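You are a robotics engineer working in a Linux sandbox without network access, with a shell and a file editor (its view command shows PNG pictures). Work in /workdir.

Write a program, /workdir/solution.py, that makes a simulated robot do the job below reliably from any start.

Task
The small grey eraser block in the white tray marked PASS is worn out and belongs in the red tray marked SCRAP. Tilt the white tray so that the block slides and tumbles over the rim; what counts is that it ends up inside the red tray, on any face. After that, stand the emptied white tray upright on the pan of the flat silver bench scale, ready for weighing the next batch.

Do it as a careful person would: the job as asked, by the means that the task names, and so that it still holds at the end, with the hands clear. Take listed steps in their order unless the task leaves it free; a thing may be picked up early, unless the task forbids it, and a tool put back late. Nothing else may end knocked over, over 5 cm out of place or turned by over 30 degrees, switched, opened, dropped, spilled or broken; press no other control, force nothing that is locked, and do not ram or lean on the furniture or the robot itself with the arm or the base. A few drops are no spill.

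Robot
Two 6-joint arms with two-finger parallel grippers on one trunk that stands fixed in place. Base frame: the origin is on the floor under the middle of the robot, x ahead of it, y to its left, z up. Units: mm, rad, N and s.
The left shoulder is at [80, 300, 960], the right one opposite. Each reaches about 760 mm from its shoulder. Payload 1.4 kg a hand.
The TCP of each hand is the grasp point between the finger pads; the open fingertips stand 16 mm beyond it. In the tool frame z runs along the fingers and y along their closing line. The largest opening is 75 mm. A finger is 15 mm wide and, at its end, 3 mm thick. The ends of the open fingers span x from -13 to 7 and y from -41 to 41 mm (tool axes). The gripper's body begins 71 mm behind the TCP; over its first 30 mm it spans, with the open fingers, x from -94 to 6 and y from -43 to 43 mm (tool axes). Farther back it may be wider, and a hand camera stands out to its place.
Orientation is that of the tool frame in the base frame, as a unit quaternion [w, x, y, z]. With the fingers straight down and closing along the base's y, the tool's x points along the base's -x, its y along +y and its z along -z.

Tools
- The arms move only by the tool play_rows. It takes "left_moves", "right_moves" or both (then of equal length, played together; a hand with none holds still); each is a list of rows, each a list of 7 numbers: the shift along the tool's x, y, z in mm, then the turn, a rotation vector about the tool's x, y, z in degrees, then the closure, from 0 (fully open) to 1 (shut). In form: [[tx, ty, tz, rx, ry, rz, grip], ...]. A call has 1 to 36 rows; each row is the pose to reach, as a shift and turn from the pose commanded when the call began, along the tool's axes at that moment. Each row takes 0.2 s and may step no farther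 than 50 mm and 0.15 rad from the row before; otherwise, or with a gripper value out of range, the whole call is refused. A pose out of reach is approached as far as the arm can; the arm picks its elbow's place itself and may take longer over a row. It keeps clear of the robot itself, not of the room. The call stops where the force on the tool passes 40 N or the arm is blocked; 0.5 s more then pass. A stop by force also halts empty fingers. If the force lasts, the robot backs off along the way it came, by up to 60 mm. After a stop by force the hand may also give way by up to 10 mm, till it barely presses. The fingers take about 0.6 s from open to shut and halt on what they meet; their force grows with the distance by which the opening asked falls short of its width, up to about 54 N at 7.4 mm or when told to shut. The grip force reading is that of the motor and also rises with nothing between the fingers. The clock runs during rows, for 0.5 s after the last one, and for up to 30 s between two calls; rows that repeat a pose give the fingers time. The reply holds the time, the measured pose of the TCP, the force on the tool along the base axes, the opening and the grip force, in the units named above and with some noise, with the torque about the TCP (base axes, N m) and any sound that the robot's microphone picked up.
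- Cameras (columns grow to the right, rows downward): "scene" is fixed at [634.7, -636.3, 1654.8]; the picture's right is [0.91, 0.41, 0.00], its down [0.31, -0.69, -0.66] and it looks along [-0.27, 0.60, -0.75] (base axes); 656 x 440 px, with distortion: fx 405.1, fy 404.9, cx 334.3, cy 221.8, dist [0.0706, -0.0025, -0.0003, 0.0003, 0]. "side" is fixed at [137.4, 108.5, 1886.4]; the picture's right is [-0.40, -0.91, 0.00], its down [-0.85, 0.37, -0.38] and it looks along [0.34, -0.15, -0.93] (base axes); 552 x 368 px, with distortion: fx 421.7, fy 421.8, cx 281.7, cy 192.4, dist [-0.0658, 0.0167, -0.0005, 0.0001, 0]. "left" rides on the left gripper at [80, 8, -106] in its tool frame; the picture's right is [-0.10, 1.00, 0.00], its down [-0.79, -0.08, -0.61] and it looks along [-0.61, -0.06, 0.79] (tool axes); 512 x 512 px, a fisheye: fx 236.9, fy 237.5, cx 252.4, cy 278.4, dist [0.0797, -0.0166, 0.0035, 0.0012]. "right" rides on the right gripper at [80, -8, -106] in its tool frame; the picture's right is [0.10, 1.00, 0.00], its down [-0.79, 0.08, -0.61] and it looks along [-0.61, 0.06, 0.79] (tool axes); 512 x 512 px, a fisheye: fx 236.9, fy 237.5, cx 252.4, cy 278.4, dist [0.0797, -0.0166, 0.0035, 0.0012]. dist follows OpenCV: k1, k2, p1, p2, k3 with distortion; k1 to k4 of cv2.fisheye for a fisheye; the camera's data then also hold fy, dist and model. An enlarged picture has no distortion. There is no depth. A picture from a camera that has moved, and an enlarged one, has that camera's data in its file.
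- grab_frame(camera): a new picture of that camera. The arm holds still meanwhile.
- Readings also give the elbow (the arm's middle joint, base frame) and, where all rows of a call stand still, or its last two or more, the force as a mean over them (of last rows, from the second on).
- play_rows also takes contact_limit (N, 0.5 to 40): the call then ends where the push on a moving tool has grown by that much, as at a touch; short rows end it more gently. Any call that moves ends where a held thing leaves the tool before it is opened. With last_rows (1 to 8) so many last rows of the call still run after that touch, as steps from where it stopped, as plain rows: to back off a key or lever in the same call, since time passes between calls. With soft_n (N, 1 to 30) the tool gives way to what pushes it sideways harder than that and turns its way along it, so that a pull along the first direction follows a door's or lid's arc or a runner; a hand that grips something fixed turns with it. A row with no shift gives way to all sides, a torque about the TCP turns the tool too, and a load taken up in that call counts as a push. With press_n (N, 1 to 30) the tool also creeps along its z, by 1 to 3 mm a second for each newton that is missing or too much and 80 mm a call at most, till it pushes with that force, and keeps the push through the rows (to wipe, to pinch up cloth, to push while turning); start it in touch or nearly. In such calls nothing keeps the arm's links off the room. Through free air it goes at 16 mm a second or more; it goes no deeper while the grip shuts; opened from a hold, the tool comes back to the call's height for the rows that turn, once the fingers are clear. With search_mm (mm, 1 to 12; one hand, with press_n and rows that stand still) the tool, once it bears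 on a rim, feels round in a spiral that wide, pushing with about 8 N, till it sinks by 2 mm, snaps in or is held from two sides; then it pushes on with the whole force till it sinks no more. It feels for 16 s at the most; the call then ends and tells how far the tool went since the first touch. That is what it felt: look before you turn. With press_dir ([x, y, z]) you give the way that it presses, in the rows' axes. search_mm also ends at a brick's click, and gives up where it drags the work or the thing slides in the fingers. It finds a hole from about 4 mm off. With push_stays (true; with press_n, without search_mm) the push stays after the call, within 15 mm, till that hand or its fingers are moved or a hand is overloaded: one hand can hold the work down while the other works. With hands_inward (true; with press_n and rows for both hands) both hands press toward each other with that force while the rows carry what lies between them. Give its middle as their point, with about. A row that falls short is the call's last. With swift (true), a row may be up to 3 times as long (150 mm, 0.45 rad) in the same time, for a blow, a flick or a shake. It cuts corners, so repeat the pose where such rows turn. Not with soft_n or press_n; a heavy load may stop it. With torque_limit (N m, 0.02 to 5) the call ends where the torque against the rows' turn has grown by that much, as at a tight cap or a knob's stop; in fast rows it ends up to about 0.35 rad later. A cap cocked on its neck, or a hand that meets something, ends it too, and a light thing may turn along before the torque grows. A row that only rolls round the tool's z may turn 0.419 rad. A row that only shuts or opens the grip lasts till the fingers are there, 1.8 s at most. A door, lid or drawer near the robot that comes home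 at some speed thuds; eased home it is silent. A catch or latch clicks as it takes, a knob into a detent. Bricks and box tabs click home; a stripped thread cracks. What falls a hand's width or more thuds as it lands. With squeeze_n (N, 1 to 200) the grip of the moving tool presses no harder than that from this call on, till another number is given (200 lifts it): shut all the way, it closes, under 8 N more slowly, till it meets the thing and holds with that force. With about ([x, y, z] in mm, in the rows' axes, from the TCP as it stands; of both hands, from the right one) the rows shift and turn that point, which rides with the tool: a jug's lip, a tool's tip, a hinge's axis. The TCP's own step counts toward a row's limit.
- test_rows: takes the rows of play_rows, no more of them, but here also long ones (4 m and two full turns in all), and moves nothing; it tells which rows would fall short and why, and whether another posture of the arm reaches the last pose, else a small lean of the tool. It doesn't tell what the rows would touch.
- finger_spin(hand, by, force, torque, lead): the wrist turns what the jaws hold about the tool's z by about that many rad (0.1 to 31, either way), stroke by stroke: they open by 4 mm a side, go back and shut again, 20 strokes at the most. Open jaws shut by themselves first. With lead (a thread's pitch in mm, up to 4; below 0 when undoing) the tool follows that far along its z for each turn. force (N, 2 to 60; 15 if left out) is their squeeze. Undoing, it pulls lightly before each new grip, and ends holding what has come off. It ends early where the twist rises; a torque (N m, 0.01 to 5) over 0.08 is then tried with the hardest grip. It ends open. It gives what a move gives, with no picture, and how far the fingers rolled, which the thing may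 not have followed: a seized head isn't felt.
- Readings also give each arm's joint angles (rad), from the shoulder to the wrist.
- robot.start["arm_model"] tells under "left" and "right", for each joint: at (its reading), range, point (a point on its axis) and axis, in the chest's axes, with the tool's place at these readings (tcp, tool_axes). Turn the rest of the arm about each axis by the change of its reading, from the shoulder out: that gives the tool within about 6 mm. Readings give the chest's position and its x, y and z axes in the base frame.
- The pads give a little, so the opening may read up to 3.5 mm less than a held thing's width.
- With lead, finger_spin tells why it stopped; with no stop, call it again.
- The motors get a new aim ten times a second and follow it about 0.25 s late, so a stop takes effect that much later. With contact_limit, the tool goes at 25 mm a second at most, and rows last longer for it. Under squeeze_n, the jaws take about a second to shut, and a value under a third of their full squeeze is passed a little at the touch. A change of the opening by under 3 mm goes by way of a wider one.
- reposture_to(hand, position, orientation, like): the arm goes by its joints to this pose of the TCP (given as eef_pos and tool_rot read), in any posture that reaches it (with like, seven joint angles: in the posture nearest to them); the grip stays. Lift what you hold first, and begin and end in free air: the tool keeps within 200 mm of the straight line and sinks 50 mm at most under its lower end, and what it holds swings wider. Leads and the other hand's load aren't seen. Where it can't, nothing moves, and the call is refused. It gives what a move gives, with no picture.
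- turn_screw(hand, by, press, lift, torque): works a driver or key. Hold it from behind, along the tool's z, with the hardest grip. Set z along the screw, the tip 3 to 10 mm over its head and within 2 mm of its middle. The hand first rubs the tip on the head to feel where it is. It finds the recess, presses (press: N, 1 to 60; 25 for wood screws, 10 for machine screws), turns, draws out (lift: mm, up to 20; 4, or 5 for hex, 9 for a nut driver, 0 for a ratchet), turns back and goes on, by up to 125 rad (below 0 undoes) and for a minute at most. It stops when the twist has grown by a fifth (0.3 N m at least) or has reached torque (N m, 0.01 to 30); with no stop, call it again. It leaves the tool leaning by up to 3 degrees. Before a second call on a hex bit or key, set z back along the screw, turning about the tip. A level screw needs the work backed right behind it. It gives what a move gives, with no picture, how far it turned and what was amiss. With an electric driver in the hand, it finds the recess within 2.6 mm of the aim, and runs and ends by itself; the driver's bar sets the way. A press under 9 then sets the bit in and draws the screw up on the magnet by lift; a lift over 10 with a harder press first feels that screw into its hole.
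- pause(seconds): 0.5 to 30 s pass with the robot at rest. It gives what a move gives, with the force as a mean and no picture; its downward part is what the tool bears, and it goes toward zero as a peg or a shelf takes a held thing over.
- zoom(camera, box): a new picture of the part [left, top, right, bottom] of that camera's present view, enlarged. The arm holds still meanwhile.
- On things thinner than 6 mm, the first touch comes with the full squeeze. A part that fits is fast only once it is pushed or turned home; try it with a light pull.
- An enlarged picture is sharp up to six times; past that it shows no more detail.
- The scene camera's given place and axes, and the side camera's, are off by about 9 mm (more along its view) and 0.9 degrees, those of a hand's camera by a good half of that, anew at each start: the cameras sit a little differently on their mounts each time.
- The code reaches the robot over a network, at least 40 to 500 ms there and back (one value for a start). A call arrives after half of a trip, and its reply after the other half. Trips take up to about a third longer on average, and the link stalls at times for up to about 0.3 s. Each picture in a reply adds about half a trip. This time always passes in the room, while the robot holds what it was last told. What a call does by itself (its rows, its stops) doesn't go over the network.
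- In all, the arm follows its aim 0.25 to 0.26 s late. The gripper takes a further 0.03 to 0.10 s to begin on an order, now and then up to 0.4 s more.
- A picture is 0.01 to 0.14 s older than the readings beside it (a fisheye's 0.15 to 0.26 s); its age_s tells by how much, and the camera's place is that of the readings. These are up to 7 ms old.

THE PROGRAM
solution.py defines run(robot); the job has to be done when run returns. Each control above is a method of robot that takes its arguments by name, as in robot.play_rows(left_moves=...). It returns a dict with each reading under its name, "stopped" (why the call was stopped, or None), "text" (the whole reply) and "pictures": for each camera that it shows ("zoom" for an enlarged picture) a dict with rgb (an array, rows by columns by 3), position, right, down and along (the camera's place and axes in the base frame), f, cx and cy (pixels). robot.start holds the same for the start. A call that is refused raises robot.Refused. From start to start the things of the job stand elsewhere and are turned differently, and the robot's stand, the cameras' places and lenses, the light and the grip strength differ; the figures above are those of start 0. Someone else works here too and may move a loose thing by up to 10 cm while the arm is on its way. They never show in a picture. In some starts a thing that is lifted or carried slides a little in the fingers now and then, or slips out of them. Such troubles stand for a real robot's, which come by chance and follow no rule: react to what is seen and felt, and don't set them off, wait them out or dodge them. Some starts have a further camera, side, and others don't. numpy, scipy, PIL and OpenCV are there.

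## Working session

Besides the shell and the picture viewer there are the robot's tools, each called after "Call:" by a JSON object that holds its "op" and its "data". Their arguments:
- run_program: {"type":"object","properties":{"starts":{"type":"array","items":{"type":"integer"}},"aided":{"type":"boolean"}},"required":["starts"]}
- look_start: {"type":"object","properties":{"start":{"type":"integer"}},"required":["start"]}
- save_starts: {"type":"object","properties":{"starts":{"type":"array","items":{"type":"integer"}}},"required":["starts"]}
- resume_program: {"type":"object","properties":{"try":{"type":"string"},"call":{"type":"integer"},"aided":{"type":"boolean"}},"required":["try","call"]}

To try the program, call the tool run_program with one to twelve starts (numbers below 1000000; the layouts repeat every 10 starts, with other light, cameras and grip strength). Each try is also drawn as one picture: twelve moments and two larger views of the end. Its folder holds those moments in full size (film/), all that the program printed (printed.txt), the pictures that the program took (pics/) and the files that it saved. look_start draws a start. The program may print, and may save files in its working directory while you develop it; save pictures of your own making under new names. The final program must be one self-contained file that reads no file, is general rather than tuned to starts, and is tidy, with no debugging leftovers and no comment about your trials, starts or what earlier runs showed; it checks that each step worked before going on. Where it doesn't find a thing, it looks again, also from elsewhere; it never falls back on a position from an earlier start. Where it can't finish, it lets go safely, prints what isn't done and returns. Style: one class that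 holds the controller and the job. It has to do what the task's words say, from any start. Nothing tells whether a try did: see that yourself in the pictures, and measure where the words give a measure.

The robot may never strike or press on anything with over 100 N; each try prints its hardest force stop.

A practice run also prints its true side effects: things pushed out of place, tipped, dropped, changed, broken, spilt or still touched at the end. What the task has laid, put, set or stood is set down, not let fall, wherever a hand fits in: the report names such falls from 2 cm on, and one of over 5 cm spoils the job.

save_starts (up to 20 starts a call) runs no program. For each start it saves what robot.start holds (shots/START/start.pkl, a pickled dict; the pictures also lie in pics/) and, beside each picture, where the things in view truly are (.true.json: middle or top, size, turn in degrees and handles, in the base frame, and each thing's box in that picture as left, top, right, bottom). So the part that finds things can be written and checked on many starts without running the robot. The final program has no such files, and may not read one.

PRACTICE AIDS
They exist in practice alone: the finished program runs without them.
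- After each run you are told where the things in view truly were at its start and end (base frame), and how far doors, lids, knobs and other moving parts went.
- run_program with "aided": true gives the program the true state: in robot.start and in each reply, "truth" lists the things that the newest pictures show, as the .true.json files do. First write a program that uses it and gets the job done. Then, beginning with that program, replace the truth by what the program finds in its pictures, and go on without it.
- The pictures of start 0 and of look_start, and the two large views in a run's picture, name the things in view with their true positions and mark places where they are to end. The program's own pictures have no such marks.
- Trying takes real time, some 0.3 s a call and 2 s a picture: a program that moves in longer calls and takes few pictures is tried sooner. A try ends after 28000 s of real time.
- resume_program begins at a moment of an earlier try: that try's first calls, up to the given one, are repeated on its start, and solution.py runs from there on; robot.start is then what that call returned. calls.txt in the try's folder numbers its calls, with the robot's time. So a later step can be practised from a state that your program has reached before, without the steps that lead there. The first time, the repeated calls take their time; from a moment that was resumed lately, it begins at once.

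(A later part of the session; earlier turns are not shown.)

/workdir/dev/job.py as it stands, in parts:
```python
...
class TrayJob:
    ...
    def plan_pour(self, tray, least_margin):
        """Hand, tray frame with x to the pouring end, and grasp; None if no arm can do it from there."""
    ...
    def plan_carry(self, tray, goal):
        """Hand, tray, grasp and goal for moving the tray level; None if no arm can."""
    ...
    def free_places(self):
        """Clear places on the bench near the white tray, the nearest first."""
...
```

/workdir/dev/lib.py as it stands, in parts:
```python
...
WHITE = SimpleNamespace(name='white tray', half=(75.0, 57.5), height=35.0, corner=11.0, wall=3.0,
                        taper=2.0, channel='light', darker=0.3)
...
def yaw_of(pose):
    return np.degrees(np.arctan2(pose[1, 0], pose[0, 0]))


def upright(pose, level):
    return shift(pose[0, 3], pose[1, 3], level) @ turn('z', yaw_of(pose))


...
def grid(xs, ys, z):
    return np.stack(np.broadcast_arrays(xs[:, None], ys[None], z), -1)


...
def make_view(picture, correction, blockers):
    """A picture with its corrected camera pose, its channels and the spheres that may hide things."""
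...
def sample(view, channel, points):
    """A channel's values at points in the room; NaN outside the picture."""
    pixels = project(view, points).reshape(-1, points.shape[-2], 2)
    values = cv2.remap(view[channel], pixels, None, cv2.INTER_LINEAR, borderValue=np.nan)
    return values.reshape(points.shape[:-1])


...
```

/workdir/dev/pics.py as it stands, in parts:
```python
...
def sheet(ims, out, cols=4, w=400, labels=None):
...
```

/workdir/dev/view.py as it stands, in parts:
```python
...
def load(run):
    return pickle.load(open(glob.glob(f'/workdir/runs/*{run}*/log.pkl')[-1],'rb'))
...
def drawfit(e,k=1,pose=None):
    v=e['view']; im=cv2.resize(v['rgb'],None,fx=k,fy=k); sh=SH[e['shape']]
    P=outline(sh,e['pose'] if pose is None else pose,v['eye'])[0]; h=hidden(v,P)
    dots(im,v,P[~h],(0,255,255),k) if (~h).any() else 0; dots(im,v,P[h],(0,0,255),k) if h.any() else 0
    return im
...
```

```bash
cd /workdir && cat dev/job.py
```

```text
# ---------------------------------------------------------------- the job

class TrayJob:
    def __init__(self, robot):
        self.robot = robot
        chest = np.array(robot.start['chest position'])
        self.arms = {hand: arm_geometry(robot.start['arm_model'][hand], chest) for hand in ('left', 'right')}
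        self.fixed_cameras = [name for name in ('scene', 'side') if name in robot.start['pictures']]
        self.reported, self.joints, self.gap = {}, {}, {}
        self.note(robot.start)
        self.aim = dict(self.joints)
        self.closure = {hand: 0.0 for hand in self.arms}
        self.sightings = {hand: [] for hand in self.arms}
        self.places, self.views = {}, {}
        self.load = None
        self.least_margin = 4.0

    # ------------------------------------------------------------ moving

    def note(self, reply):
        self.pictures = {}
        for hand, arm in self.arms.items():
            pose = shift(*reply[f'{hand}_eef_pos'])
            pose[:3, :3] = Rotation.from_quat(np.roll(reply[f'{hand}_tool_rot'], -1)).as_matrix()
            self.reported[hand] = pose
            self.joints[hand] = joints_for(with_offset(arm, 0), pose)
            self.gap[hand] = reply[f'{hand}_finger_gap']

    def tool(self, hand):
        return tool_pose(self.arms[hand], self.joints[hand])

    def move(self, hand, path, speed=150.0, spin=28.0, dwell=0):
        """Drive the joints through the path, at most that many mm and degrees a second."""
        arm = with_offset(self.arms[hand], 0)
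        steps = [self.aim[hand]]
        for joints in np.clip(path, arm.low, arm.high):
            poses = tool_pose(arm, np.linspace(steps[-1], joints, 21))
            rates = norm(to_vector(inv(poses[:-1]) @ poses[1:]).reshape(20, 2, 3), axis=2).max(0) * 20
            count = int(max(rates / [speed, spin]) / ROW_TIME) + 1
            steps += list(np.linspace(steps[-1], joints, count + 1)[1:])
        steps = np.array(steps[1:] + steps[-1:] * dwell)
        for batch in np.split(steps, range(36, len(steps), 36)):
            rows = to_vector(inv(tool_pose(arm, self.aim[hand])) @ tool_pose(arm, batch))
            rows = [[*row, self.closure[hand]] for row in rows.tolist()]
            reply = self.robot.play_rows(**{f'{hand}_moves': rows})
            self.note(reply)
            self.aim[hand] = batch[-1]
            trouble = reply['stopped'] or next((key for key in reply if 'out of reach' in key), None)
            if trouble:
                self.aim[hand] = self.joints[hand]
                raise RuntimeError(f'the {hand} arm stopped: {trouble}')

    def move_tool(self, hand, poses, **pace):
        path = [self.aim[hand]]
        for pose in poses:
            path.append(nearest_joints(self.arms[hand], pose, path[-1]))
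        self.move(hand, path[1:], **pace)

    def settle(self, hand, pose, tries=3, speed=50.0):
        """Go to a pose nearby, making up for what the soft joints trail behind their aim."""
        goal = nearest_joints(self.arms[hand], pose, self.joints[hand])
        for _ in range(tries):
            self.move(hand, [self.aim[hand] + goal - self.joints[hand]], speed=speed)
            if norm(self.tool(hand)[:3, 3] - pose[:3, 3]) < 2.5:
                break

    def set_fingers(self, hand, closure):
        self.closure[hand] = closure
        self.move(hand, [self.aim[hand]], dwell=2)

    def park(self, hand, posture=PARKED):
        """Rise clear of the bench, then take the posture."""
        tool = self.tool(hand)
        for height in (CLEAR_HEIGHT, CLEAR_HEIGHT - 15, CLEAR_HEIGHT - 30):
            joints = joints_for(self.arms[hand], raised(tool, height - tool[2, 3]))
            if height > tool[2, 3] and margin(self.arms[hand], joints) > -10:
                self.move(hand, [joints], speed=100.0)
                break
        posture = np.multiply(posture, [1 if hand == 'left' else -1, 1, 1, 1, 1, 1])
        if np.abs(self.aim[hand] - posture).max() > 0.1:
            self.move(hand, [posture])

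    # ------------------------------------------------------------ looking

    def look(self, camera, box=None):
        if box is not None:
            picture = self.robot.zoom(camera=camera, box=box)['pictures']['zoom']
        else:
            if camera not in self.pictures:
                self.pictures[camera] = self.robot.grab_frame(camera=camera)['pictures'][camera]
            picture = self.pictures[camera]
        correction = self.tool(camera) @ inv(self.reported[camera]) if camera in self.arms else np.eye(4)
        blockers = [arm_spheres(arm, self.joints[hand], self.gap[hand]) for hand, arm in self.arms.items()]
        return make_view(picture, correction, np.vstack(blockers))

    def past_load(self, view):
        """The view, with what the held tray hides marked as hidden."""
        if not self.load:
            return view
        tray = self.tool(self.load.hand) @ inv(self.load.grasp)
        return dict(view, blockers=np.vstack([view['blockers'], tray_spheres(tray)]))

    def find(self, camera, view, shape):
        """Search a whole picture for a thing and confirm it in an enlargement; note its place."""
        doubt = np.array([8, 8, 12, 1, 1, 4.0]) if camera in self.fixed_cameras else np.array([8, 8, 12, 3, 3, 4.0])
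        ranked = sorted((recognise(view, shape, guess, guess, doubt, 16) for guess in candidates(view, shape)),
                        key=lambda found: -found[1])
        for guess, score in ranked[:2]:
            pixels = project(view, ring(shape, guess, 30))
            box = np.clip([pixels.min(0), pixels.max(0)], 0, view['light'].shape[::-1])
            if score < 0.04 or np.any(box[1] - box[0] < 20):
                continue
            close = self.past_load(self.look(camera, box.astype(int).ravel().tolist()))
            pose, score = recognise(close, shape, guess, guess, doubt, 12)
            if score > 0.3:
                top, level = apply(pose, shape.height * UP), self.level_under(shape, pose)
                top += (top - close['eye']) * (level + shape.height - top[2]) / (top[2] - close['eye'][2])
                self.places[shape.name] = shift(*top[:2], level) @ turn('z', yaw_of(pose))
                self.views[shape.name] = SimpleNamespace(whole=view, close=close, pose=pose)
                return True
        return False

    def level_under(self, shape, pose):
        scale = self.places.get(SCALE.name)
        on_scale = shape is WHITE and scale is not None and covers(SCALE, scale, pose[:3, 3])
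        return BENCH + SCALE.height * on_scale

    def survey(self):
        """Find the scale and both trays; for what isn't seen, move the arms and use their cameras."""
        missing = [SCALE, RED, WHITE]
        for posture in (PARKED, *LOOKOUTS):
            for hand in self.arms:
                self.park(hand, posture)
            for camera in self.fixed_cameras + list(self.arms) * (posture is not PARKED):
                view = self.look(camera)
                missing = [shape for shape in missing if not self.find(camera, view, shape)]
                if not missing:
                    return
        raise RuntimeError('not found: ' + ', '.join(shape.name for shape in missing))

    def block_in(self, shape):
        found = self.views[shape.name]
        return block_in(found.close, shape, found.pose)

    def sight(self, hand, shape, guess, doubt):
        """A thing's pose by the hand's camera, or None; each sighting also calibrates that arm."""
        arm, tool = self.arms[hand], self.tool(hand)
        wrist = shift(*apply(tool, -arm.hand))
        pose, score = recognise(self.past_load(self.look(hand)), shape, guess, wrist, np.repeat(doubt, 3),
                                3 * doubt[0] + 8)
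        if score < 0.3:
            return None
        in_tool = inv(tool) @ pose
        self.sightings[hand].append((self.joints[hand], in_tool, self.level_under(shape, pose)))
        arm.offset = joint_offsets(arm, self.sightings[hand])
        return self.tool(hand) @ in_tool

    def sight_goal(self, shape):
        """The red tray or the scale as the loaded hand sees it; if it was moved, search anew."""
        hand = self.load.hand
        for camera in (None, hand, *self.fixed_cameras):
            if camera is None or self.find(camera, self.past_load(self.look(camera)), shape):
                pose = self.sight(hand, shape, self.places[shape.name], (13.0, 2.5))
                if pose is not None:
                    self.places[shape.name] = upright(pose, BENCH)
                    return pose
        raise RuntimeError(f'the {shape.name} is not in view')

    def check_load(self):
        """Make sure that the tray is still held, and measure how it sits in the fingers."""
        hand = self.load.hand
        if not holds_wall(self.gap[hand]):
            raise RuntimeError('the tray has left the fingers')
        tool = self.tool(hand)
        pose, support = fit(self.look(hand), WHITE, tool @ inv(self.load.grasp), tool,
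                            np.array([5, 2, 5, 1.5, 7, 1.5]), 24)
        if support < 0.3:
            raise RuntimeError('the tray does not sit in the fingers as it should')
        self.load.grasp = inv(pose) @ tool

    # ------------------------------------------------------------ handling the white tray

    def pick(self, hand, tray, grasp):
        """Pinch a wall of the tray and lift it; return where it stood."""
        self.closure[hand] = AJAR
        self.move_tool(hand, [raised(tray, LOOK_HEIGHT) @ grasp])
        for doubt, height in (((14.0, 3.5), 36), ((4.0, 1.5), 0)):
            tray = self.sight(hand, WHITE, tray, doubt)
            if tray is None:
                raise RuntimeError('the white tray is not where it was')
            self.settle(hand, tray @ shift(0, 0, height) @ grasp)
        self.set_fingers(hand, SHUT)
        if not holds_wall(self.gap[hand]):
            raise RuntimeError("the fingers missed the tray's wall")
        self.load = SimpleNamespace(hand=hand, grasp=grasp, place=tray, trail=[])
        self.settle(hand, raised(tray, 30) @ grasp, tries=1)
        self.check_load()
        return tray

    def put(self, place):
        """Stand the held tray on the place, let go and rise."""
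        hand = self.load.hand
        self.move_tool(hand, [raised(place, 30) @ self.load.grasp], speed=60.0)
        self.check_load()
        self.settle(hand, raised(place, 14) @ self.load.grasp)
        self.settle(hand, raised(place, -2) @ self.load.grasp, tries=2, speed=30.0)
        self.release(hand)

    def release(self, hand):
        self.set_fingers(hand, AJAR)
        self.load = None
        self.settle(hand, raised(self.tool(hand), 40), tries=1)
        self.park(hand)

    def follow(self, path, **pace):
        """Move the loaded arm, keeping the way back."""
        self.load.trail += [self.aim[self.load.hand], *path[:-1]]
        self.move(self.load.hand, path, **pace)

    def go_back(self, keep=0):
        way, self.load.trail = self.load.trail[keep:], self.load.trail[:keep]
        if way:
            self.move(self.load.hand, way[::-1], speed=110.0, spin=22.0)

    def pour(self, hand, tray, grasp):
        arm = self.arms[hand]
        place = self.pick(hand, tray, grasp)
        legs = [(place, TILT_OVER_PLACE), (self.places[RED.name], TILT_OVER_RED)]
        path, _ = tilt_path(arm, self.aim[hand], self.load.grasp, legs)
        path = path[:len(TILT_OVER_PLACE)]
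        self.follow(path, speed=100.0, spin=20.0)
        sliding = tool_pose(arm, path[3:5].mean(0)) @ inv(self.load.grasp)
        block_y = np.clip(40 * sliding[2, 1] / sliding[2, 0], -30, 30)

        self.check_load()
        red = self.sight_goal(RED)
        path, _ = tilt_path(arm, self.aim[hand], self.load.grasp, [(red, TILT_OVER_RED)], block_y)
        self.follow(path[:2], speed=100.0, spin=20.0)
        way_back = len(self.load.trail)
        self.check_load()
        seen_red = self.sight(hand, RED, red, (4.0, 1.0))
        path, _ = tilt_path(arm, self.aim[hand], self.load.grasp, [(red, TILT_OVER_RED[2:])], block_y)
        self.settle(hand, tool_pose(arm, path[0]), tries=2)
        lag = self.aim[hand] - self.joints[hand]
        last = path[-1].copy()
        last[4] = 90 * np.sign(last[4])
        self.look(hand)
        self.move(hand, [*path[1:], last] + lag, spin=8.0, dwell=4)
        self.look(hand)
        self.move_tool(hand, [raised(tool_pose(arm, path[0]), 20)])
        self.go_back()
        self.put(place)

    def carry(self, hand, tray, grasp, goal, onto_scale):
        place = self.pick(hand, tray, grasp)
        if not onto_scale:
            goal = upright(place @ inv(tray) @ goal, BENCH)
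        arm = self.arms[hand]
        path = [nearest_joints(arm, pose @ self.load.grasp, self.aim[hand]) for pose in carry_poses(place, goal)]
        self.follow(path, speed=100.0, spin=20.0)
        if onto_scale:
            self.check_load()
            pan = pan_pose(self.sight_goal(SCALE))
            goal = pan @ turn('z', 180 * (pan[:3, 0] @ goal[:3, 0] < 0))
        self.put(goal)

    # ------------------------------------------------------------ choosing how

    def plan_pour(self, tray, least_margin):
        """Hand, tray frame with x to the pouring end, and grasp; None if no arm can do it from there."""
        plans = []
        for (hand, arm), spin, side in product(self.arms.items(), (0, 180), (1, -1)):
            start, grasp = tray @ turn('z', spin), grasp_pose(0, side, -42, 40)
            joints = joints_for(arm, raised(start, [0, 30, LOOK_HEIGHT]) @ grasp)
            if margin(arm, joints).min() > least_margin:
                legs = [(start, TILT_OVER_PLACE), (self.places[RED.name], TILT_OVER_RED)]
                path, cost = tilt_path(arm, joints[1], grasp, legs)
                if margin(arm, path).min() > least_margin / 2 - 4:
                    plans.append((cost, hand, start, grasp))
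        return min(plans, key=lambda plan: plan[0])[1:] if plans else None

    def plan_carry(self, tray, goal):
        """Hand, tray, grasp and goal for moving the tray level; None if no arm can."""
        plans = []
        for end in (goal, goal @ turn('z', 180)):
            poses = np.array([tray, raised(tray, LOOK_HEIGHT), *carry_poses(tray, end), end, raised(end, 45)])
            for (hand, arm), quarter, side, lean in product(self.arms.items(), range(4), (1, -1), (10, 20, 30, 40)):
                grasp = grasp_pose(quarter, side, -10, lean)
                room = margin(arm, joints_for(arm, poses @ grasp)).min()
                if room > self.least_margin:
                    plans.append((min(room, 12) - 0.3 * lean + 5 * (quarter % 2), hand, tray, grasp, end))
        return max(plans, key=lambda plan: plan[0])[1:] if plans else None

    def free_places(self):
        """Clear places on the bench near the white tray, the nearest first."""
        tray, view = self.places[WHITE.name], self.views[WHITE.name].whole
        footprint = grid(np.arange(-84, 85, 4.0), np.arange(-66, 67, 4.0), 0.0)
        view = dict(view, blockers=np.vstack([view['blockers'], tray_spheres(tray)]))
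        places = []
        for dx, dy, spin in product(range(-90, 91, 15), range(-150, 151, 15), range(-90, 90, 15)):
            place = shift(dx, dy, 0) @ upright(tray, BENCH) @ turn('z', spin)
            places.append((np.hypot(dx, dy) + abs(spin), place))
        for _, place in sorted(places, key=lambda entry: entry[0]):
            points = apply(place, footprint)
            if not any(covers(shape, self.places[shape.name], points, 10).any() for shape in (RED, SCALE)):
                edges = np.hypot(*np.gradient(seen(view, 'light', points)))
                if np.sum(np.nan_to_num(edges) > 0.08) < 15:
                    yield place

    # ------------------------------------------------------------ the steps

    def empty_tray(self):
        tray = self.places[WHITE.name]
        plan = self.plan_pour(tray, self.least_margin)
        if plan:
            return self.pour(*plan)
        for place in self.free_places():
            plan = self.plan_pour(place, self.least_margin + 8) and self.plan_carry(tray, place)
            if plan:
                return self.carry(*plan, onto_scale=False)
        raise RuntimeError('no way to pour is within reach')

    def weigh_tray(self):
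        plan = self.plan_carry(self.places[WHITE.name], pan_pose(self.places[SCALE.name]))
        if not plan:
            raise RuntimeError('the scale is out of reach')
        self.carry(*plan, onto_scale=True)

    def tray_on_pan(self):
        off = inv(pan_pose(self.places[SCALE.name])) @ self.places[WHITE.name]
        return norm(off[:2, 3]) < 14 and abs(off[0, 1]) < 0.2

    def recover(self):
        if self.load and holds_wall(self.gap[self.load.hand]):
            self.go_back()
            self.put(self.load.place)
        for hand in self.arms:
            if self.closure[hand] == SHUT:
                self.release(hand)
            self.park(hand)

    def run(self):
        for _ in range(7):
            try:
                self.survey()
                if self.block_in(RED) is None:
                    self.empty_tray()
                elif not self.tray_on_pan():
                    self.weigh_tray()
                else:
                    print('Done.')
                    return
            except RuntimeError as trouble:
                print(f'Trouble: {trouble}.')
                self.recover()
        print('Not done.')


def run(robot):
    TrayJob(robot).run()
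```

```bash
cd /workdir && cat dev/sum.py dev/view.py; ls runs; nproc; free -g; ls runs/010_start0 | head -20; cut -c1-230 runs/010_start0/trace.txt | awk '$1+0>110 || /PRINT/' | head -90
```

```text
import sys,glob,re
for run in sys.argv[1:]:
  for d in sorted(glob.glob(f'/workdir/runs/*{run}*')):
    print('==',d.split('/')[-1]); out=[]; last=None
    try: lines=open(d+'/trace.txt').read().split('\n')
    except OSError: continue
    for l in lines:
        m=re.match(r'(\S+) fit (\w+)( tray)? (\S+) sup (\S+) like (\S+) at (\[.*?\]) moved (\[.*?\]) (\[.*?\])',l)
        if m:
            import numpy as np
            mv=np.linalg.norm(np.array(m[8][1:-1].split(),float)); ro=np.linalg.norm(np.array(m[9][1:-1].split(),float))
            w=m[4].split('<'); k={'find':'F','sight':'S','check_load':'C'}.get(w[0],w[0])
            if k=='F' and w[1]=='survey' and m[2]=='scale' and last!=m[1]: print(' '.join(out)); out=[f'[{m[1]}]']; last=m[1]
            out.append(f'{k}{m[2][0]}:{m[5][1:]}'+('' if k=='C' or m[6]=='1.00' else f'*{m[6][1:]}')+('' if k=='F' else f'({mv:.0f},{ro:.0f})'))
        elif l.startswith('PRINT'): out.append('<<'+l[6:90]+'>>')
    print(' '.join(out))
import sys,pickle,glob
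exec(open('/workdir/dev/clean.py').read())
sys.path.insert(0,'/workdir/dev'); from pics import sheet
np.set_printoptions(precision=1,suppress=True,linewidth=170)
SH={s.name:s for s in (WHITE,RED,SCALE)}
def load(run):
    return pickle.load(open(glob.glob(f'/workdir/runs/*{run}*/log.pkl')[-1],'rb'))
def full(v):
    return make_view(v,v['camera']@inv(make_view(v,np.eye(4),None)['camera']),v['blockers'])
def dots(im,v,P,col,k=1):
    for (u,w) in project(v,P.reshape(-1,3)):
        if abs(u)<4000: cv2.circle(im,(int(round((u+.5)*k-.5)),int(round((w+.5)*k-.5))),1,col,-1)
def drawfit(e,k=1,pose=None):
    v=e['view']; im=cv2.resize(v['rgb'],None,fx=k,fy=k); sh=SH[e['shape']]
    P=outline(sh,e['pose'] if pose is None else pose,v['eye'])[0]; h=hidden(v,P)
    dots(im,v,P[~h],(0,255,255),k) if (~h).any() else 0; dots(im,v,P[h],(0,0,255),k) if h.any() else 0
    return im
if __name__=='__main__':
    L=load(sys.argv[1])['log']; pat=sys.argv[2]; lo,hi=(float(x) for x in sys.argv[3:5]) if len(sys.argv)>4 else (0,1e9)
    import re
    E=[e for e in L if e['kind']=='fit' and re.search(pat,e['shape']+' '+e['where']) and lo<=(e['t'] or 0)<=hi][:20]
    sheet([drawfit(e) for e in E],'/tmp/a.png',cols=min(4,len(E)) if len(E)<13 else 5,w=480 if len(E)<13 else 390,labels=[f"{e['t']} {e['where'][:28]} {e['support']:.2f} {e['like']:.2f}" for e in E])
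002_start3
003_start7
004_start7
005_start7
006_start0
006_start16
006_start4
008_start0
008_start13
008_start25
009_start0
010_start0
010_start19
010_start23
010_start26
010_start35
010_start4
2
               total        used        free      shared  buff/cache   available
Mem:               3           0           3           0           0           3
Swap:              0           0           0
calls.txt
film
film.png
log.pkl
pics
printed.txt
solution.py
trace.txt
PRINT Trouble: the right arm stopped: stopped in row 11 (right hand): the held thing left the tool; the commanded pose is now the measured one.
113.5 play_rows move<follow<carry<weigh_tray left n=17 at [485.2, 368.7, 985.3] F [-4.3, -1.2, -3.7] gap 2.3 54.0 
113.5 fit white tray check_load<carry<weigh_tray sup 0.57 like 1.00 at [494.  297.5 946.7] moved [-1.6  0.7 -2.6] [0.3 2.6 0.2]
113.5 fit scale sight<sight_goal<carry<weigh_tray sup 0.89 like 0.45 at [487.4 280.9 895.8] moved [  6.3 -16.5  -4.2] [-1.  -0.3  2. ]
114.7 play_rows move<move_tool<put<carry<weigh_tray left n=2 at [488.2, 355.8, 970.5] F [8.6, 2.0, 1.2] gap 2.3 54.4 
114.7 fit white tray check_load<put<carry<weigh_tray sup 0.59 like 1.00 at [499.2 284.4 935.8] moved [ 0.6 -0.5  1.1] [-0.2 -0.2 -0. ]
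115.6 play_rows move<settle<put<carry<weigh_tray left n=1 at [491.6, 354.2, 965.0] F [5.0, 1.2, 0.2] gap 2.3 53.9 
117.0 play_rows move<settle<put<carry<weigh_tray left n=4 at [492.8, 354.5, 957.3] F [7.1, 2.4, 7.5] gap 2.3 54.1 
118.1 play_rows move<settle<put<carry<weigh_tray left n=2 at [492.8, 354.5, 956.9] F [-4.3, 0.3, 3.7] gap 2.3 54.5 
120.1 play_rows move<set_fingers<release<put<carry left n=3 at [492.1, 355.1, 957.7] F [1.7, -0.6, 0.6] gap 37.3 0.1 
121.7 play_rows move<settle<release<put<carry left n=5 at [495.2, 352.8, 984.9] F [-4.3, -0.2, -2.6] gap 37.3 0.1 
122.6 play_rows move<park<release<put<carry left n=1 at [492.4, 352.5, 997.0] F [1.6, 0.1, 0.4] gap 37.3 0.1 
125.4 play_rows move<park<release<put<carry left n=11 at [268.4, 354.4, 1095.7] F [-0.2, 1.2, 2.0] gap 37.3 0.0 
125.4 fit scale find<survey sup 0.71 like 1.00 at [481.2 299.8 901.6] moved [ 0.2  9.8 -4.9] [-0.6 -0.7 -0.1]
125.4 fit red tray find<survey sup 0.79 like 1.00 at [ 540.  -283.9  905.2] moved [ 1.3 -2.2  1.9] [-0.   0.2 -0.2]
125.4 fit white tray find<survey sup 0.80 like 1.00 at [507.5 285.1 923.7] moved [-2.8 -1.5  1.1] [ 0.  -0.1 -0.1]
132.4 play_rows move<move_tool<pick<carry<weigh_tray left n=11 at [494.1, 356.5, 1023.5] F [-8.8, -1.1, -4.7] gap 37.3 0.0 
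132.4 fit white tray sight<pick<carry<weigh_tray sup 0.68 like 1.00 at [505.1 283.1 918.5] moved [-5.1 -3.8  0.5] [0.8 1.1 1.8]
134.0 play_rows move<settle<pick<carry<weigh_tray left n=4 at [495.5, 349.1, 986.0] F [5.0, 2.2, 1.9] gap 37.3 0.1 
134.9 play_rows move<settle<pick<carry<weigh_tray left n=1 at [492.6, 349.8, 987.4] F [-1.7, 0.8, -2.8] gap 37.3 0.2 
134.9 fit white tray sight<pick<carry<weigh_tray sup 0.39 like 0.82 at [492.4 284.3 911.4] moved [-14.2   2.2  -7. ] [-0.3  1.7 -0.3]
136.7 play_rows move<settle<pick<carry<weigh_tray left n=5 at [481.4, 351.0, 948.7] F [3.8, -0.3, 1.8] gap 37.3 0.1 
137.5 play_rows move<settle<pick<carry<weigh_tray left n=1 at [480.0, 351.9, 945.1] F [-1.6, -1.0, -0.8] gap 37.3 0.1 
138.9 play_rows move<set_fingers<pick<carry<weigh_tray left n=3 at [479.8, 352.9, 945.3] F [-0.5, -0.1, -0.5] gap 2.4 53.8 
140.3 play_rows move<settle<pick<carry<weigh_tray left n=4 at [478.1, 353.4, 977.2] F [-4.1, -1.4, -2.6] gap 1.9 54.3 
140.3 fit white tray check_load<pick<carry<weigh_tray sup 0.40 like 0.11 at [484.1 284.2 930.6] moved [ -7.2  -0.5 -11.9] [ 1.2 10.5 -0.2]
142.7 play_rows move<follow<carry<weigh_tray left n=8 at [479.3, 371.8, 989.5] F [-5.0, -1.6, -2.8] gap 1.8 54.3 
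142.7 fit white tray check_load<carry<weigh_tray sup 0.69 like 1.00 at [489.6 301.8 936.8] moved [-3.6 -0.  -9.9] [  3.3 -12.4   0.7]
142.7 fit scale sight<sight_goal<carry<weigh_tray sup 0.91 like 0.45 at [488.5 280.4 897.1] moved [  7.4 -21.5  -2.9] [-1.5 -0.5  0.8]
144.1 play_rows move<move_tool<put<carry<weigh_tray left n=3 at [499.7, 358.5, 991.8] F [-11.5, -0.8, -6.6] gap 1.8 53.5 
144.1 fit white tray check_load<put<carry<weigh_tray sup 0.70 like 1.00 at [500.1 285.7 943.9] moved [-0.4  0.1 -0.2] [0.8 0.1 0.4]
145.4 play_rows move<settle<put<carry<weigh_tray left n=2 at [506.9, 354.9, 979.6] F [0.3, 0.8, 0.7] gap 1.8 53.8 
146.2 play_rows move<settle<put<carry<weigh_tray left n=1 at [505.4, 354.9, 972.4] F [-0.8, -0.3, 0.5] gap 1.8 53.5 
147.1 play_rows move<settle<put<carry<weigh_tray left n=1 at [507.0, 354.6, 971.6] F [9.4, 2.7, 2.0] gap 1.8 53.6 
148.1 play_rows move<settle<put<carry<weigh_tray left n=2 at [506.8, 355.7, 969.0] F [5.5, -0.4, 4.8] gap 1.8 54.4 
149.1 play_rows move<settle<put<carry<weigh_tray left n=2 at [507.1, 354.7, 968.4] F [5.8, 0.6, 7.4] gap 1.8 53.6 
151.3 play_rows move<set_fingers<release<put<carry left n=3 at [507.0, 354.7, 968.9] F [1.1, 0.8, 0.9] gap 37.8 0.0 
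152.9 play_rows move<settle<release<put<carry left n=5 at [506.2, 353.9, 999.1] F [-5.5, -1.3, -2.5] gap 37.8 0.1 
155.9 play_rows move<park<release<put<carry left n=12 at [268.4, 355.1, 1096.0] F [1.5, -1.5, 3.6] gap 37.8 0.1 
155.9 fit scale find<survey sup 0.64 like 1.00 at [481.3 296.2 901.5] moved [ 0.1  4.9 -5.9] [ 0.6 -0.2 -0.2]
155.9 fit red tray find<survey sup 0.79 like 1.00 at [ 540.  -283.9  905.2] moved [ 1.3 -2.2  1.7] [-0.   0.2 -0.1]
155.9 fit white tray find<survey sup 0.26 like 0.68 at [517.5 248.3 904.2] moved [-0.3  1.1 -8.5] [ 0.2  0.1 -0.3]
155.9 fit white tray find<survey sup 0.78 like 1.00 at [507.3 282.2 925.3] moved [-1.6 -1.  -1.3] [0.2 0.1 0.3]
162.8 play_rows move<move_tool<pick<carry<weigh_tray left n=11 at [492.7, 353.5, 1021.6] F [-7.5, -0.2, -4.3] gap 37.8 0.1 
162.8 fit white tray sight<pick<carry<weigh_tray sup 0.65 like 1.00 at [507.5 279.5 919.7] moved [-3.3 -4.8  1.7] [0.8 0.5 0.6]
164.4 play_rows move<settle<pick<carry<weigh_tray left n=4 at [494.8, 346.2, 985.2] F [5.2, 0.9, 2.6] gap 37.8 0.0 
165.2 play_rows move<settle<pick<carry<weigh_tray left n=1 at [493.1, 346.6, 988.7] F [9.1, 2.0, 3.6] gap 37.8 0.0 
165.2 fit white tray sight<pick<carry<weigh_tray sup 0.64 like 1.00 at [508.1 279.4 920. ] moved [-0.3  0.4  0.7] [ 0.1 -0.2  0.1]
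166.8 play_rows move<settle<pick<carry<weigh_tray left n=4 at [492.9, 347.1, 955.2] F [4.5, 1.1, 1.6] gap 37.8 0.0 
168.2 play_rows move<set_fingers<pick<carry<weigh_tray left n=3 at [492.9, 347.2, 955.1] F [-0.1, 0.2, 0.3] gap 2.3 54.1 
169.4 play_rows move<settle<pick<carry<weigh_tray left n=3 at [492.1, 348.1, 984.3] F [-2.6, -0.8, -1.5] gap 0.0 41.6 
PRINT Trouble: the tray has left the fingers.
170.8 play_rows move<set_fingers<release<recover left n=3 at [492.2, 347.7, 984.4] F [0.6, 0.0, -0.3] gap 38.0 0.0 
172.5 play_rows move<settle<release<recover left n=5 at [491.4, 347.1, 1029.5] F [0.8, 0.6, -0.4] gap 38.0 0.1 
175.3 play_rows move<park<release<recover left n=11 at [268.4, 354.1, 1095.7] F [0.2, -0.3, 2.7] gap 38.0 0.1 
175.3 fit scale find<survey sup 0.63 like 1.00 at [481.4 296.9 902.2] moved [ 0.2  6.1 -5.6] [-0.5 -0.1 -0.1]
175.3 fit red tray find<survey sup 0.79 like 1.00 at [ 540.  -283.9  905.3] moved [ 1.3 -2.   1.5] [-0.   0.1 -0.1]
175.3 fit white tray find<survey sup 0.79 like 1.00 at [507.4 279.4 922. ] moved [-11.5  -3.4  20.3] [0.  0.9 0. ]
182.1 play_rows move<move_tool<pick<carry<weigh_tray left n=11 at [488.8, 352.4, 1022.6] F [-6.4, -0.2, -2.0] gap 38.0 0.0 
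182.1 fit white tray sight<pick<carry<weigh_tray sup 0.65 like 1.00 at [507.4 275.3 919.1] moved [-1.6 -5.5  1.1] [0.6 0.4 0.5]
183.7 play_rows move<settle<pick<carry<weigh_tray left n=4 at [492.3, 341.0, 989.4] F [3.8, 0.6, 2.9] gap 38.0 0.1 
184.5 play_rows move<settle<pick<carry<weigh_tray left n=1 at [491.2, 343.8, 985.2] F [4.7, 0.7, 1.3] gap 38.0 0.1 
185.3 play_rows move<settle<pick<carry<weigh_tray left n=1 at [491.8, 343.8, 990.2] F [1.4, 0.0, -1.1] gap 38.0 0.1 
185.3 fit white tray sight<pick<carry<weigh_tray sup 0.69 like 1.00 at [508.4 274.9 919. ] moved [ 0.5 -0.1  0. ] [-0.4 -0.3 -0.3]
186.9 play_rows move<settle<pick<carry<weigh_tray left n=4 at [491.5, 343.7, 954.0] F [9.3, 1.6, 2.5] gap 38.0 0.0 
188.3 play_rows move<set_fingers<pick<carry<weigh_tray left n=3 at [491.4, 343.7, 953.6] F [4.1, 1.8, -0.1] gap 2.3 53.8 
189.4 play_rows move<settle<pick<carry<weigh_tray left n=3 at [489.5, 343.9, 979.8] F [-7.5, -1.3, -4.2] gap 2.3 54.3 
189.4 fit white tray check_load<pick<carry<weigh_tray sup 0.59 like 1.00 at [506.1 271.5 946.1] moved [-0.2 -3.1  1.2] [ 0.  -0.1 -0. ]
191.2 play_rows move<follow<carry<weigh_tray left n=5 at [483.9, 370.1, 981.2] F [0.8, -0.4, 0.2] gap 0.0 41.5 
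PRINT Trouble: the tray has left the fingers.
192.6 play_rows move<set_fingers<release<recover left n=3 at [483.9, 370.3, 981.2] F [2.2, 0.4, 0.5] gap 38.0 0.1 
194.3 play_rows move<settle<release<recover left n=5 at [480.5, 369.8, 1024.0] F [-9.2, -2.0, -5.3] gap 38.0 0.2 
196.9 play_rows move<park<release<recover left n=10 at [268.1, 354.9, 1096.0] F [-0.1, 0.9, 2.9] gap 38.0 0.1 
196.9 fit scale find<survey sup 0.69 like 1.00 at [481.2 299.7 901.8] moved [ 0.   9.1 -5.8] [-1.4 -0.2  0.2]
196.9 fit red tray find<survey sup 0.79 like 1.00 at [ 540.  -283.9  905.2] moved [ 1.3 -2.2  1.8] [-0.   0.1 -0.1]
196.9 fit white tray find<survey sup 0.66 like 1.00 at [498.  295.9 924.4] moved [  3.  -11.8   5. ] [0.3 0.9 1.5]
PRINT Done.
```

View /workdir/start0/pics/000_scene.png

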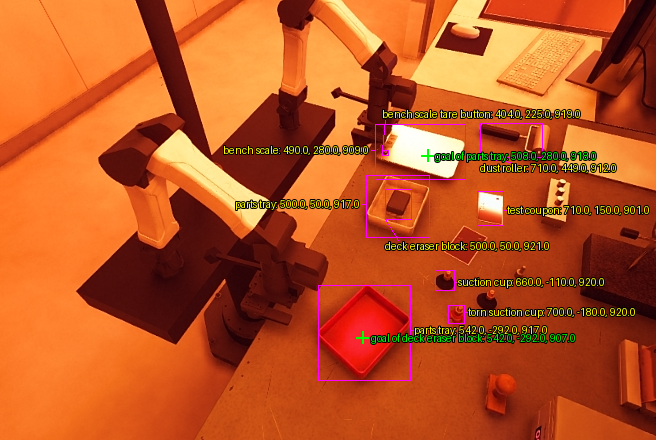

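```bash
cd /workdir && grep -n "fit scale find" runs/010_start0/trace.txt | cut -c1-150 | head -4; cat > /tmp/v1.py <<'EOF'
exec(open('/workdir/dev/view.py').read().split("if __name__")[0])
ims=[];lab=[]
for run in ('010_start0','010_start19','010_start23','010_start26','010_start35'):
    L=load(run)['log']
    E=[e for e in L if e['kind']=='fit' and e['shape']=='white tray' and e['where'].startswith('sight')]
    for e in E[:2]+E[-1:]:
        ims.append(drawfit(e)); lab.append(f"{run[4:]} {e['t']} {e['support']:.2f} {e['like']:.2f}")
sheet(ims,'/tmp/a.png',cols=5,w=390,labels=lab)
EOF
python3 /tmp/v1.py
```

```text
7:8.8 fit scale find<survey sup 0.73 like 1.00 at [481.3 297.4 901.9] moved [ 0.2  5.6 -5.5] [-0.5 -0.2 -0.1]
32:35.4 fit scale find<survey sup 0.75 like 1.00 at [481.3 296.4 901.3] moved [ 0.1  4.9 -6.2] [ 0.6 -0.1 -0.2]
79:93.8 fit scale find<survey sup 0.75 like 1.00 at [481.2 296.3 901.3] moved [ 0.1  4.9 -6.3] [ 0.6 -0.1 -0.2]
114:125.4 fit scale find<survey sup 0.71 like 1.00 at [481.2 299.8 901.6] moved [ 0.2  9.8 -4.9] [-0.6 -0.7 -0.1]
```

View /tmp/a.png

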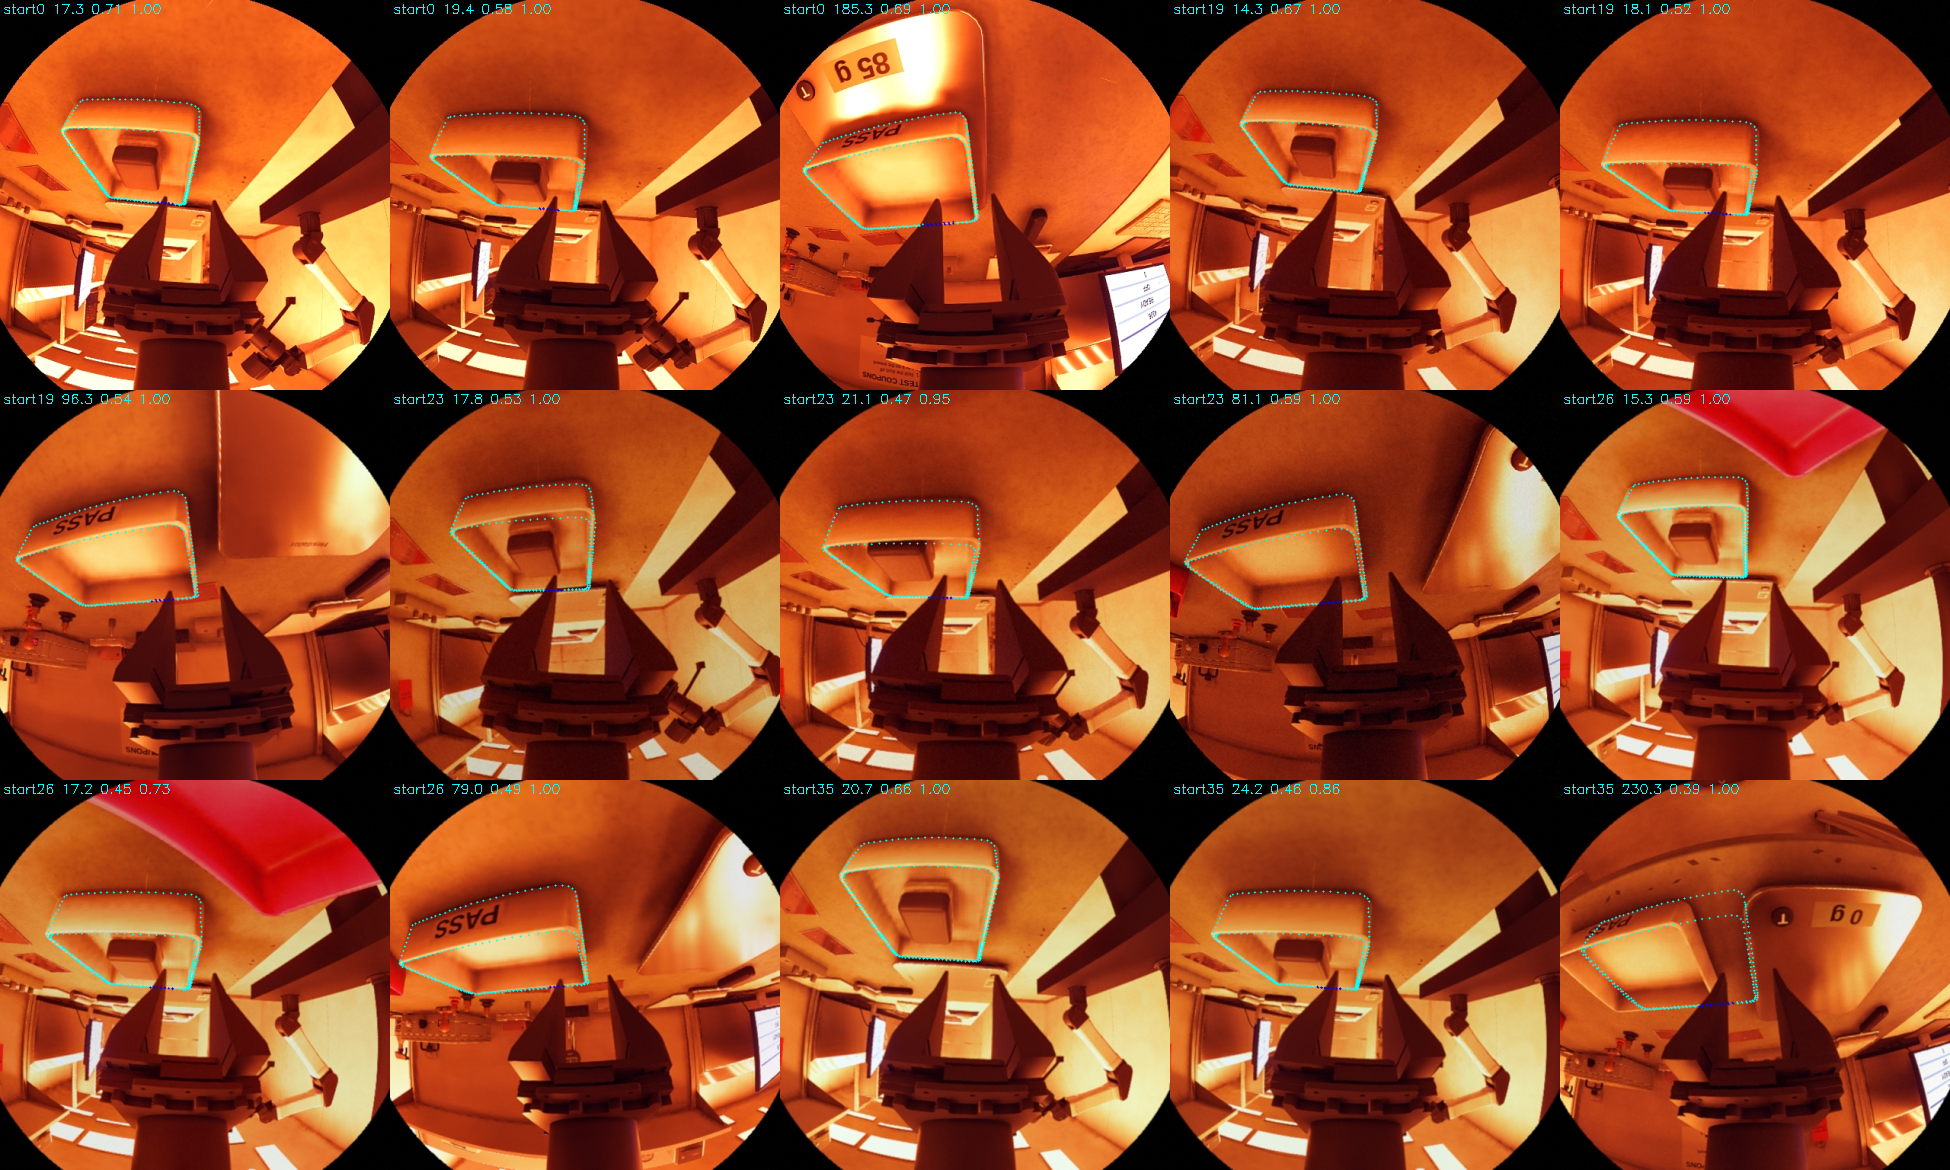

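```bash
cd /workdir && cat > /tmp/v2.py <<'EOF'
exec(open('/workdir/dev/view.py').read().split("if __name__")[0])
import time
D=load('010_start4'); L=D['log']
class R: start=D['start']
j=TrayJob(R)
print([ (e['shape'],e['pose'][:3,3],round(yaw_of(e['pose']))) for e in L if e['kind']=='fit'][:3])
for e in [e for e in L if e['kind']=='fit'][:3]: j.places[e['shape']]=upright(e['pose'],900)
pic=[e for e in L if e['kind']=='pic' and not e['zoom']][0]['pic']
view=make_view(pic,np.eye(4),np.array([[0,0,0,1.]]))
j.views[WHITE.name]=SimpleNamespace(whole=view)
t=time.time(); fp=list(j.free_places()); print(len(fp),time.time()-t)
tray=j.places[WHITE.name]
P=np.array([[*(p[:2,3]-tray[:2,3]),yaw_of(inv(tray)@p)] for p in fp]); print(P.min(0),P.max(0))
t=time.time()
for m in (4,8,12):
    ok=[p for p in fp if j.plan_pour(p,m)]; print(m,len(ok),time.time()-t, [(*p[:2,3].round(),round(yaw_of(p)),bool(j.plan_carry(tray,p))) for p in ok[:6]])
im=pic['rgb'].copy()
G=grid(np.arange(350,850,2.),np.arange(-450,450,2.),900.)
v=sample(view,'light',G); 
e=np.hypot(*np.gradient(v[::2,::2]))
cv2.imwrite('/tmp/a.png',np.vstack([cv2.resize(np.nan_to_num((v-3.5)*100).clip(0,255).astype(np.uint8),None,fx=2,fy=2),cv2.resize((e>0.08).astype(np.uint8)*255,None,fx=4,fy=4)]))
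EOF
python3 /tmp/v2.py
```

```text
[('scale', array([600.5, 270.4, 900.3]), 0), ('red tray', array([ 550.5, -266.3,  894.5]), 83), ('white tray', array([609.4,  42.7, 898. ]), 90)]
58 1.0980684757232666
[ -75. -150.  -90.] [30. 45. 75.]
4 2 6.322377920150757 [(np.float64(549.0), np.float64(58.0), 75, True), (np.float64(549.0), np.float64(73.0), 75, True)]
8 1 11.666017532348633 [(np.float64(549.0), np.float64(58.0), 75, True)]
12 0 16.411277055740356 []
```

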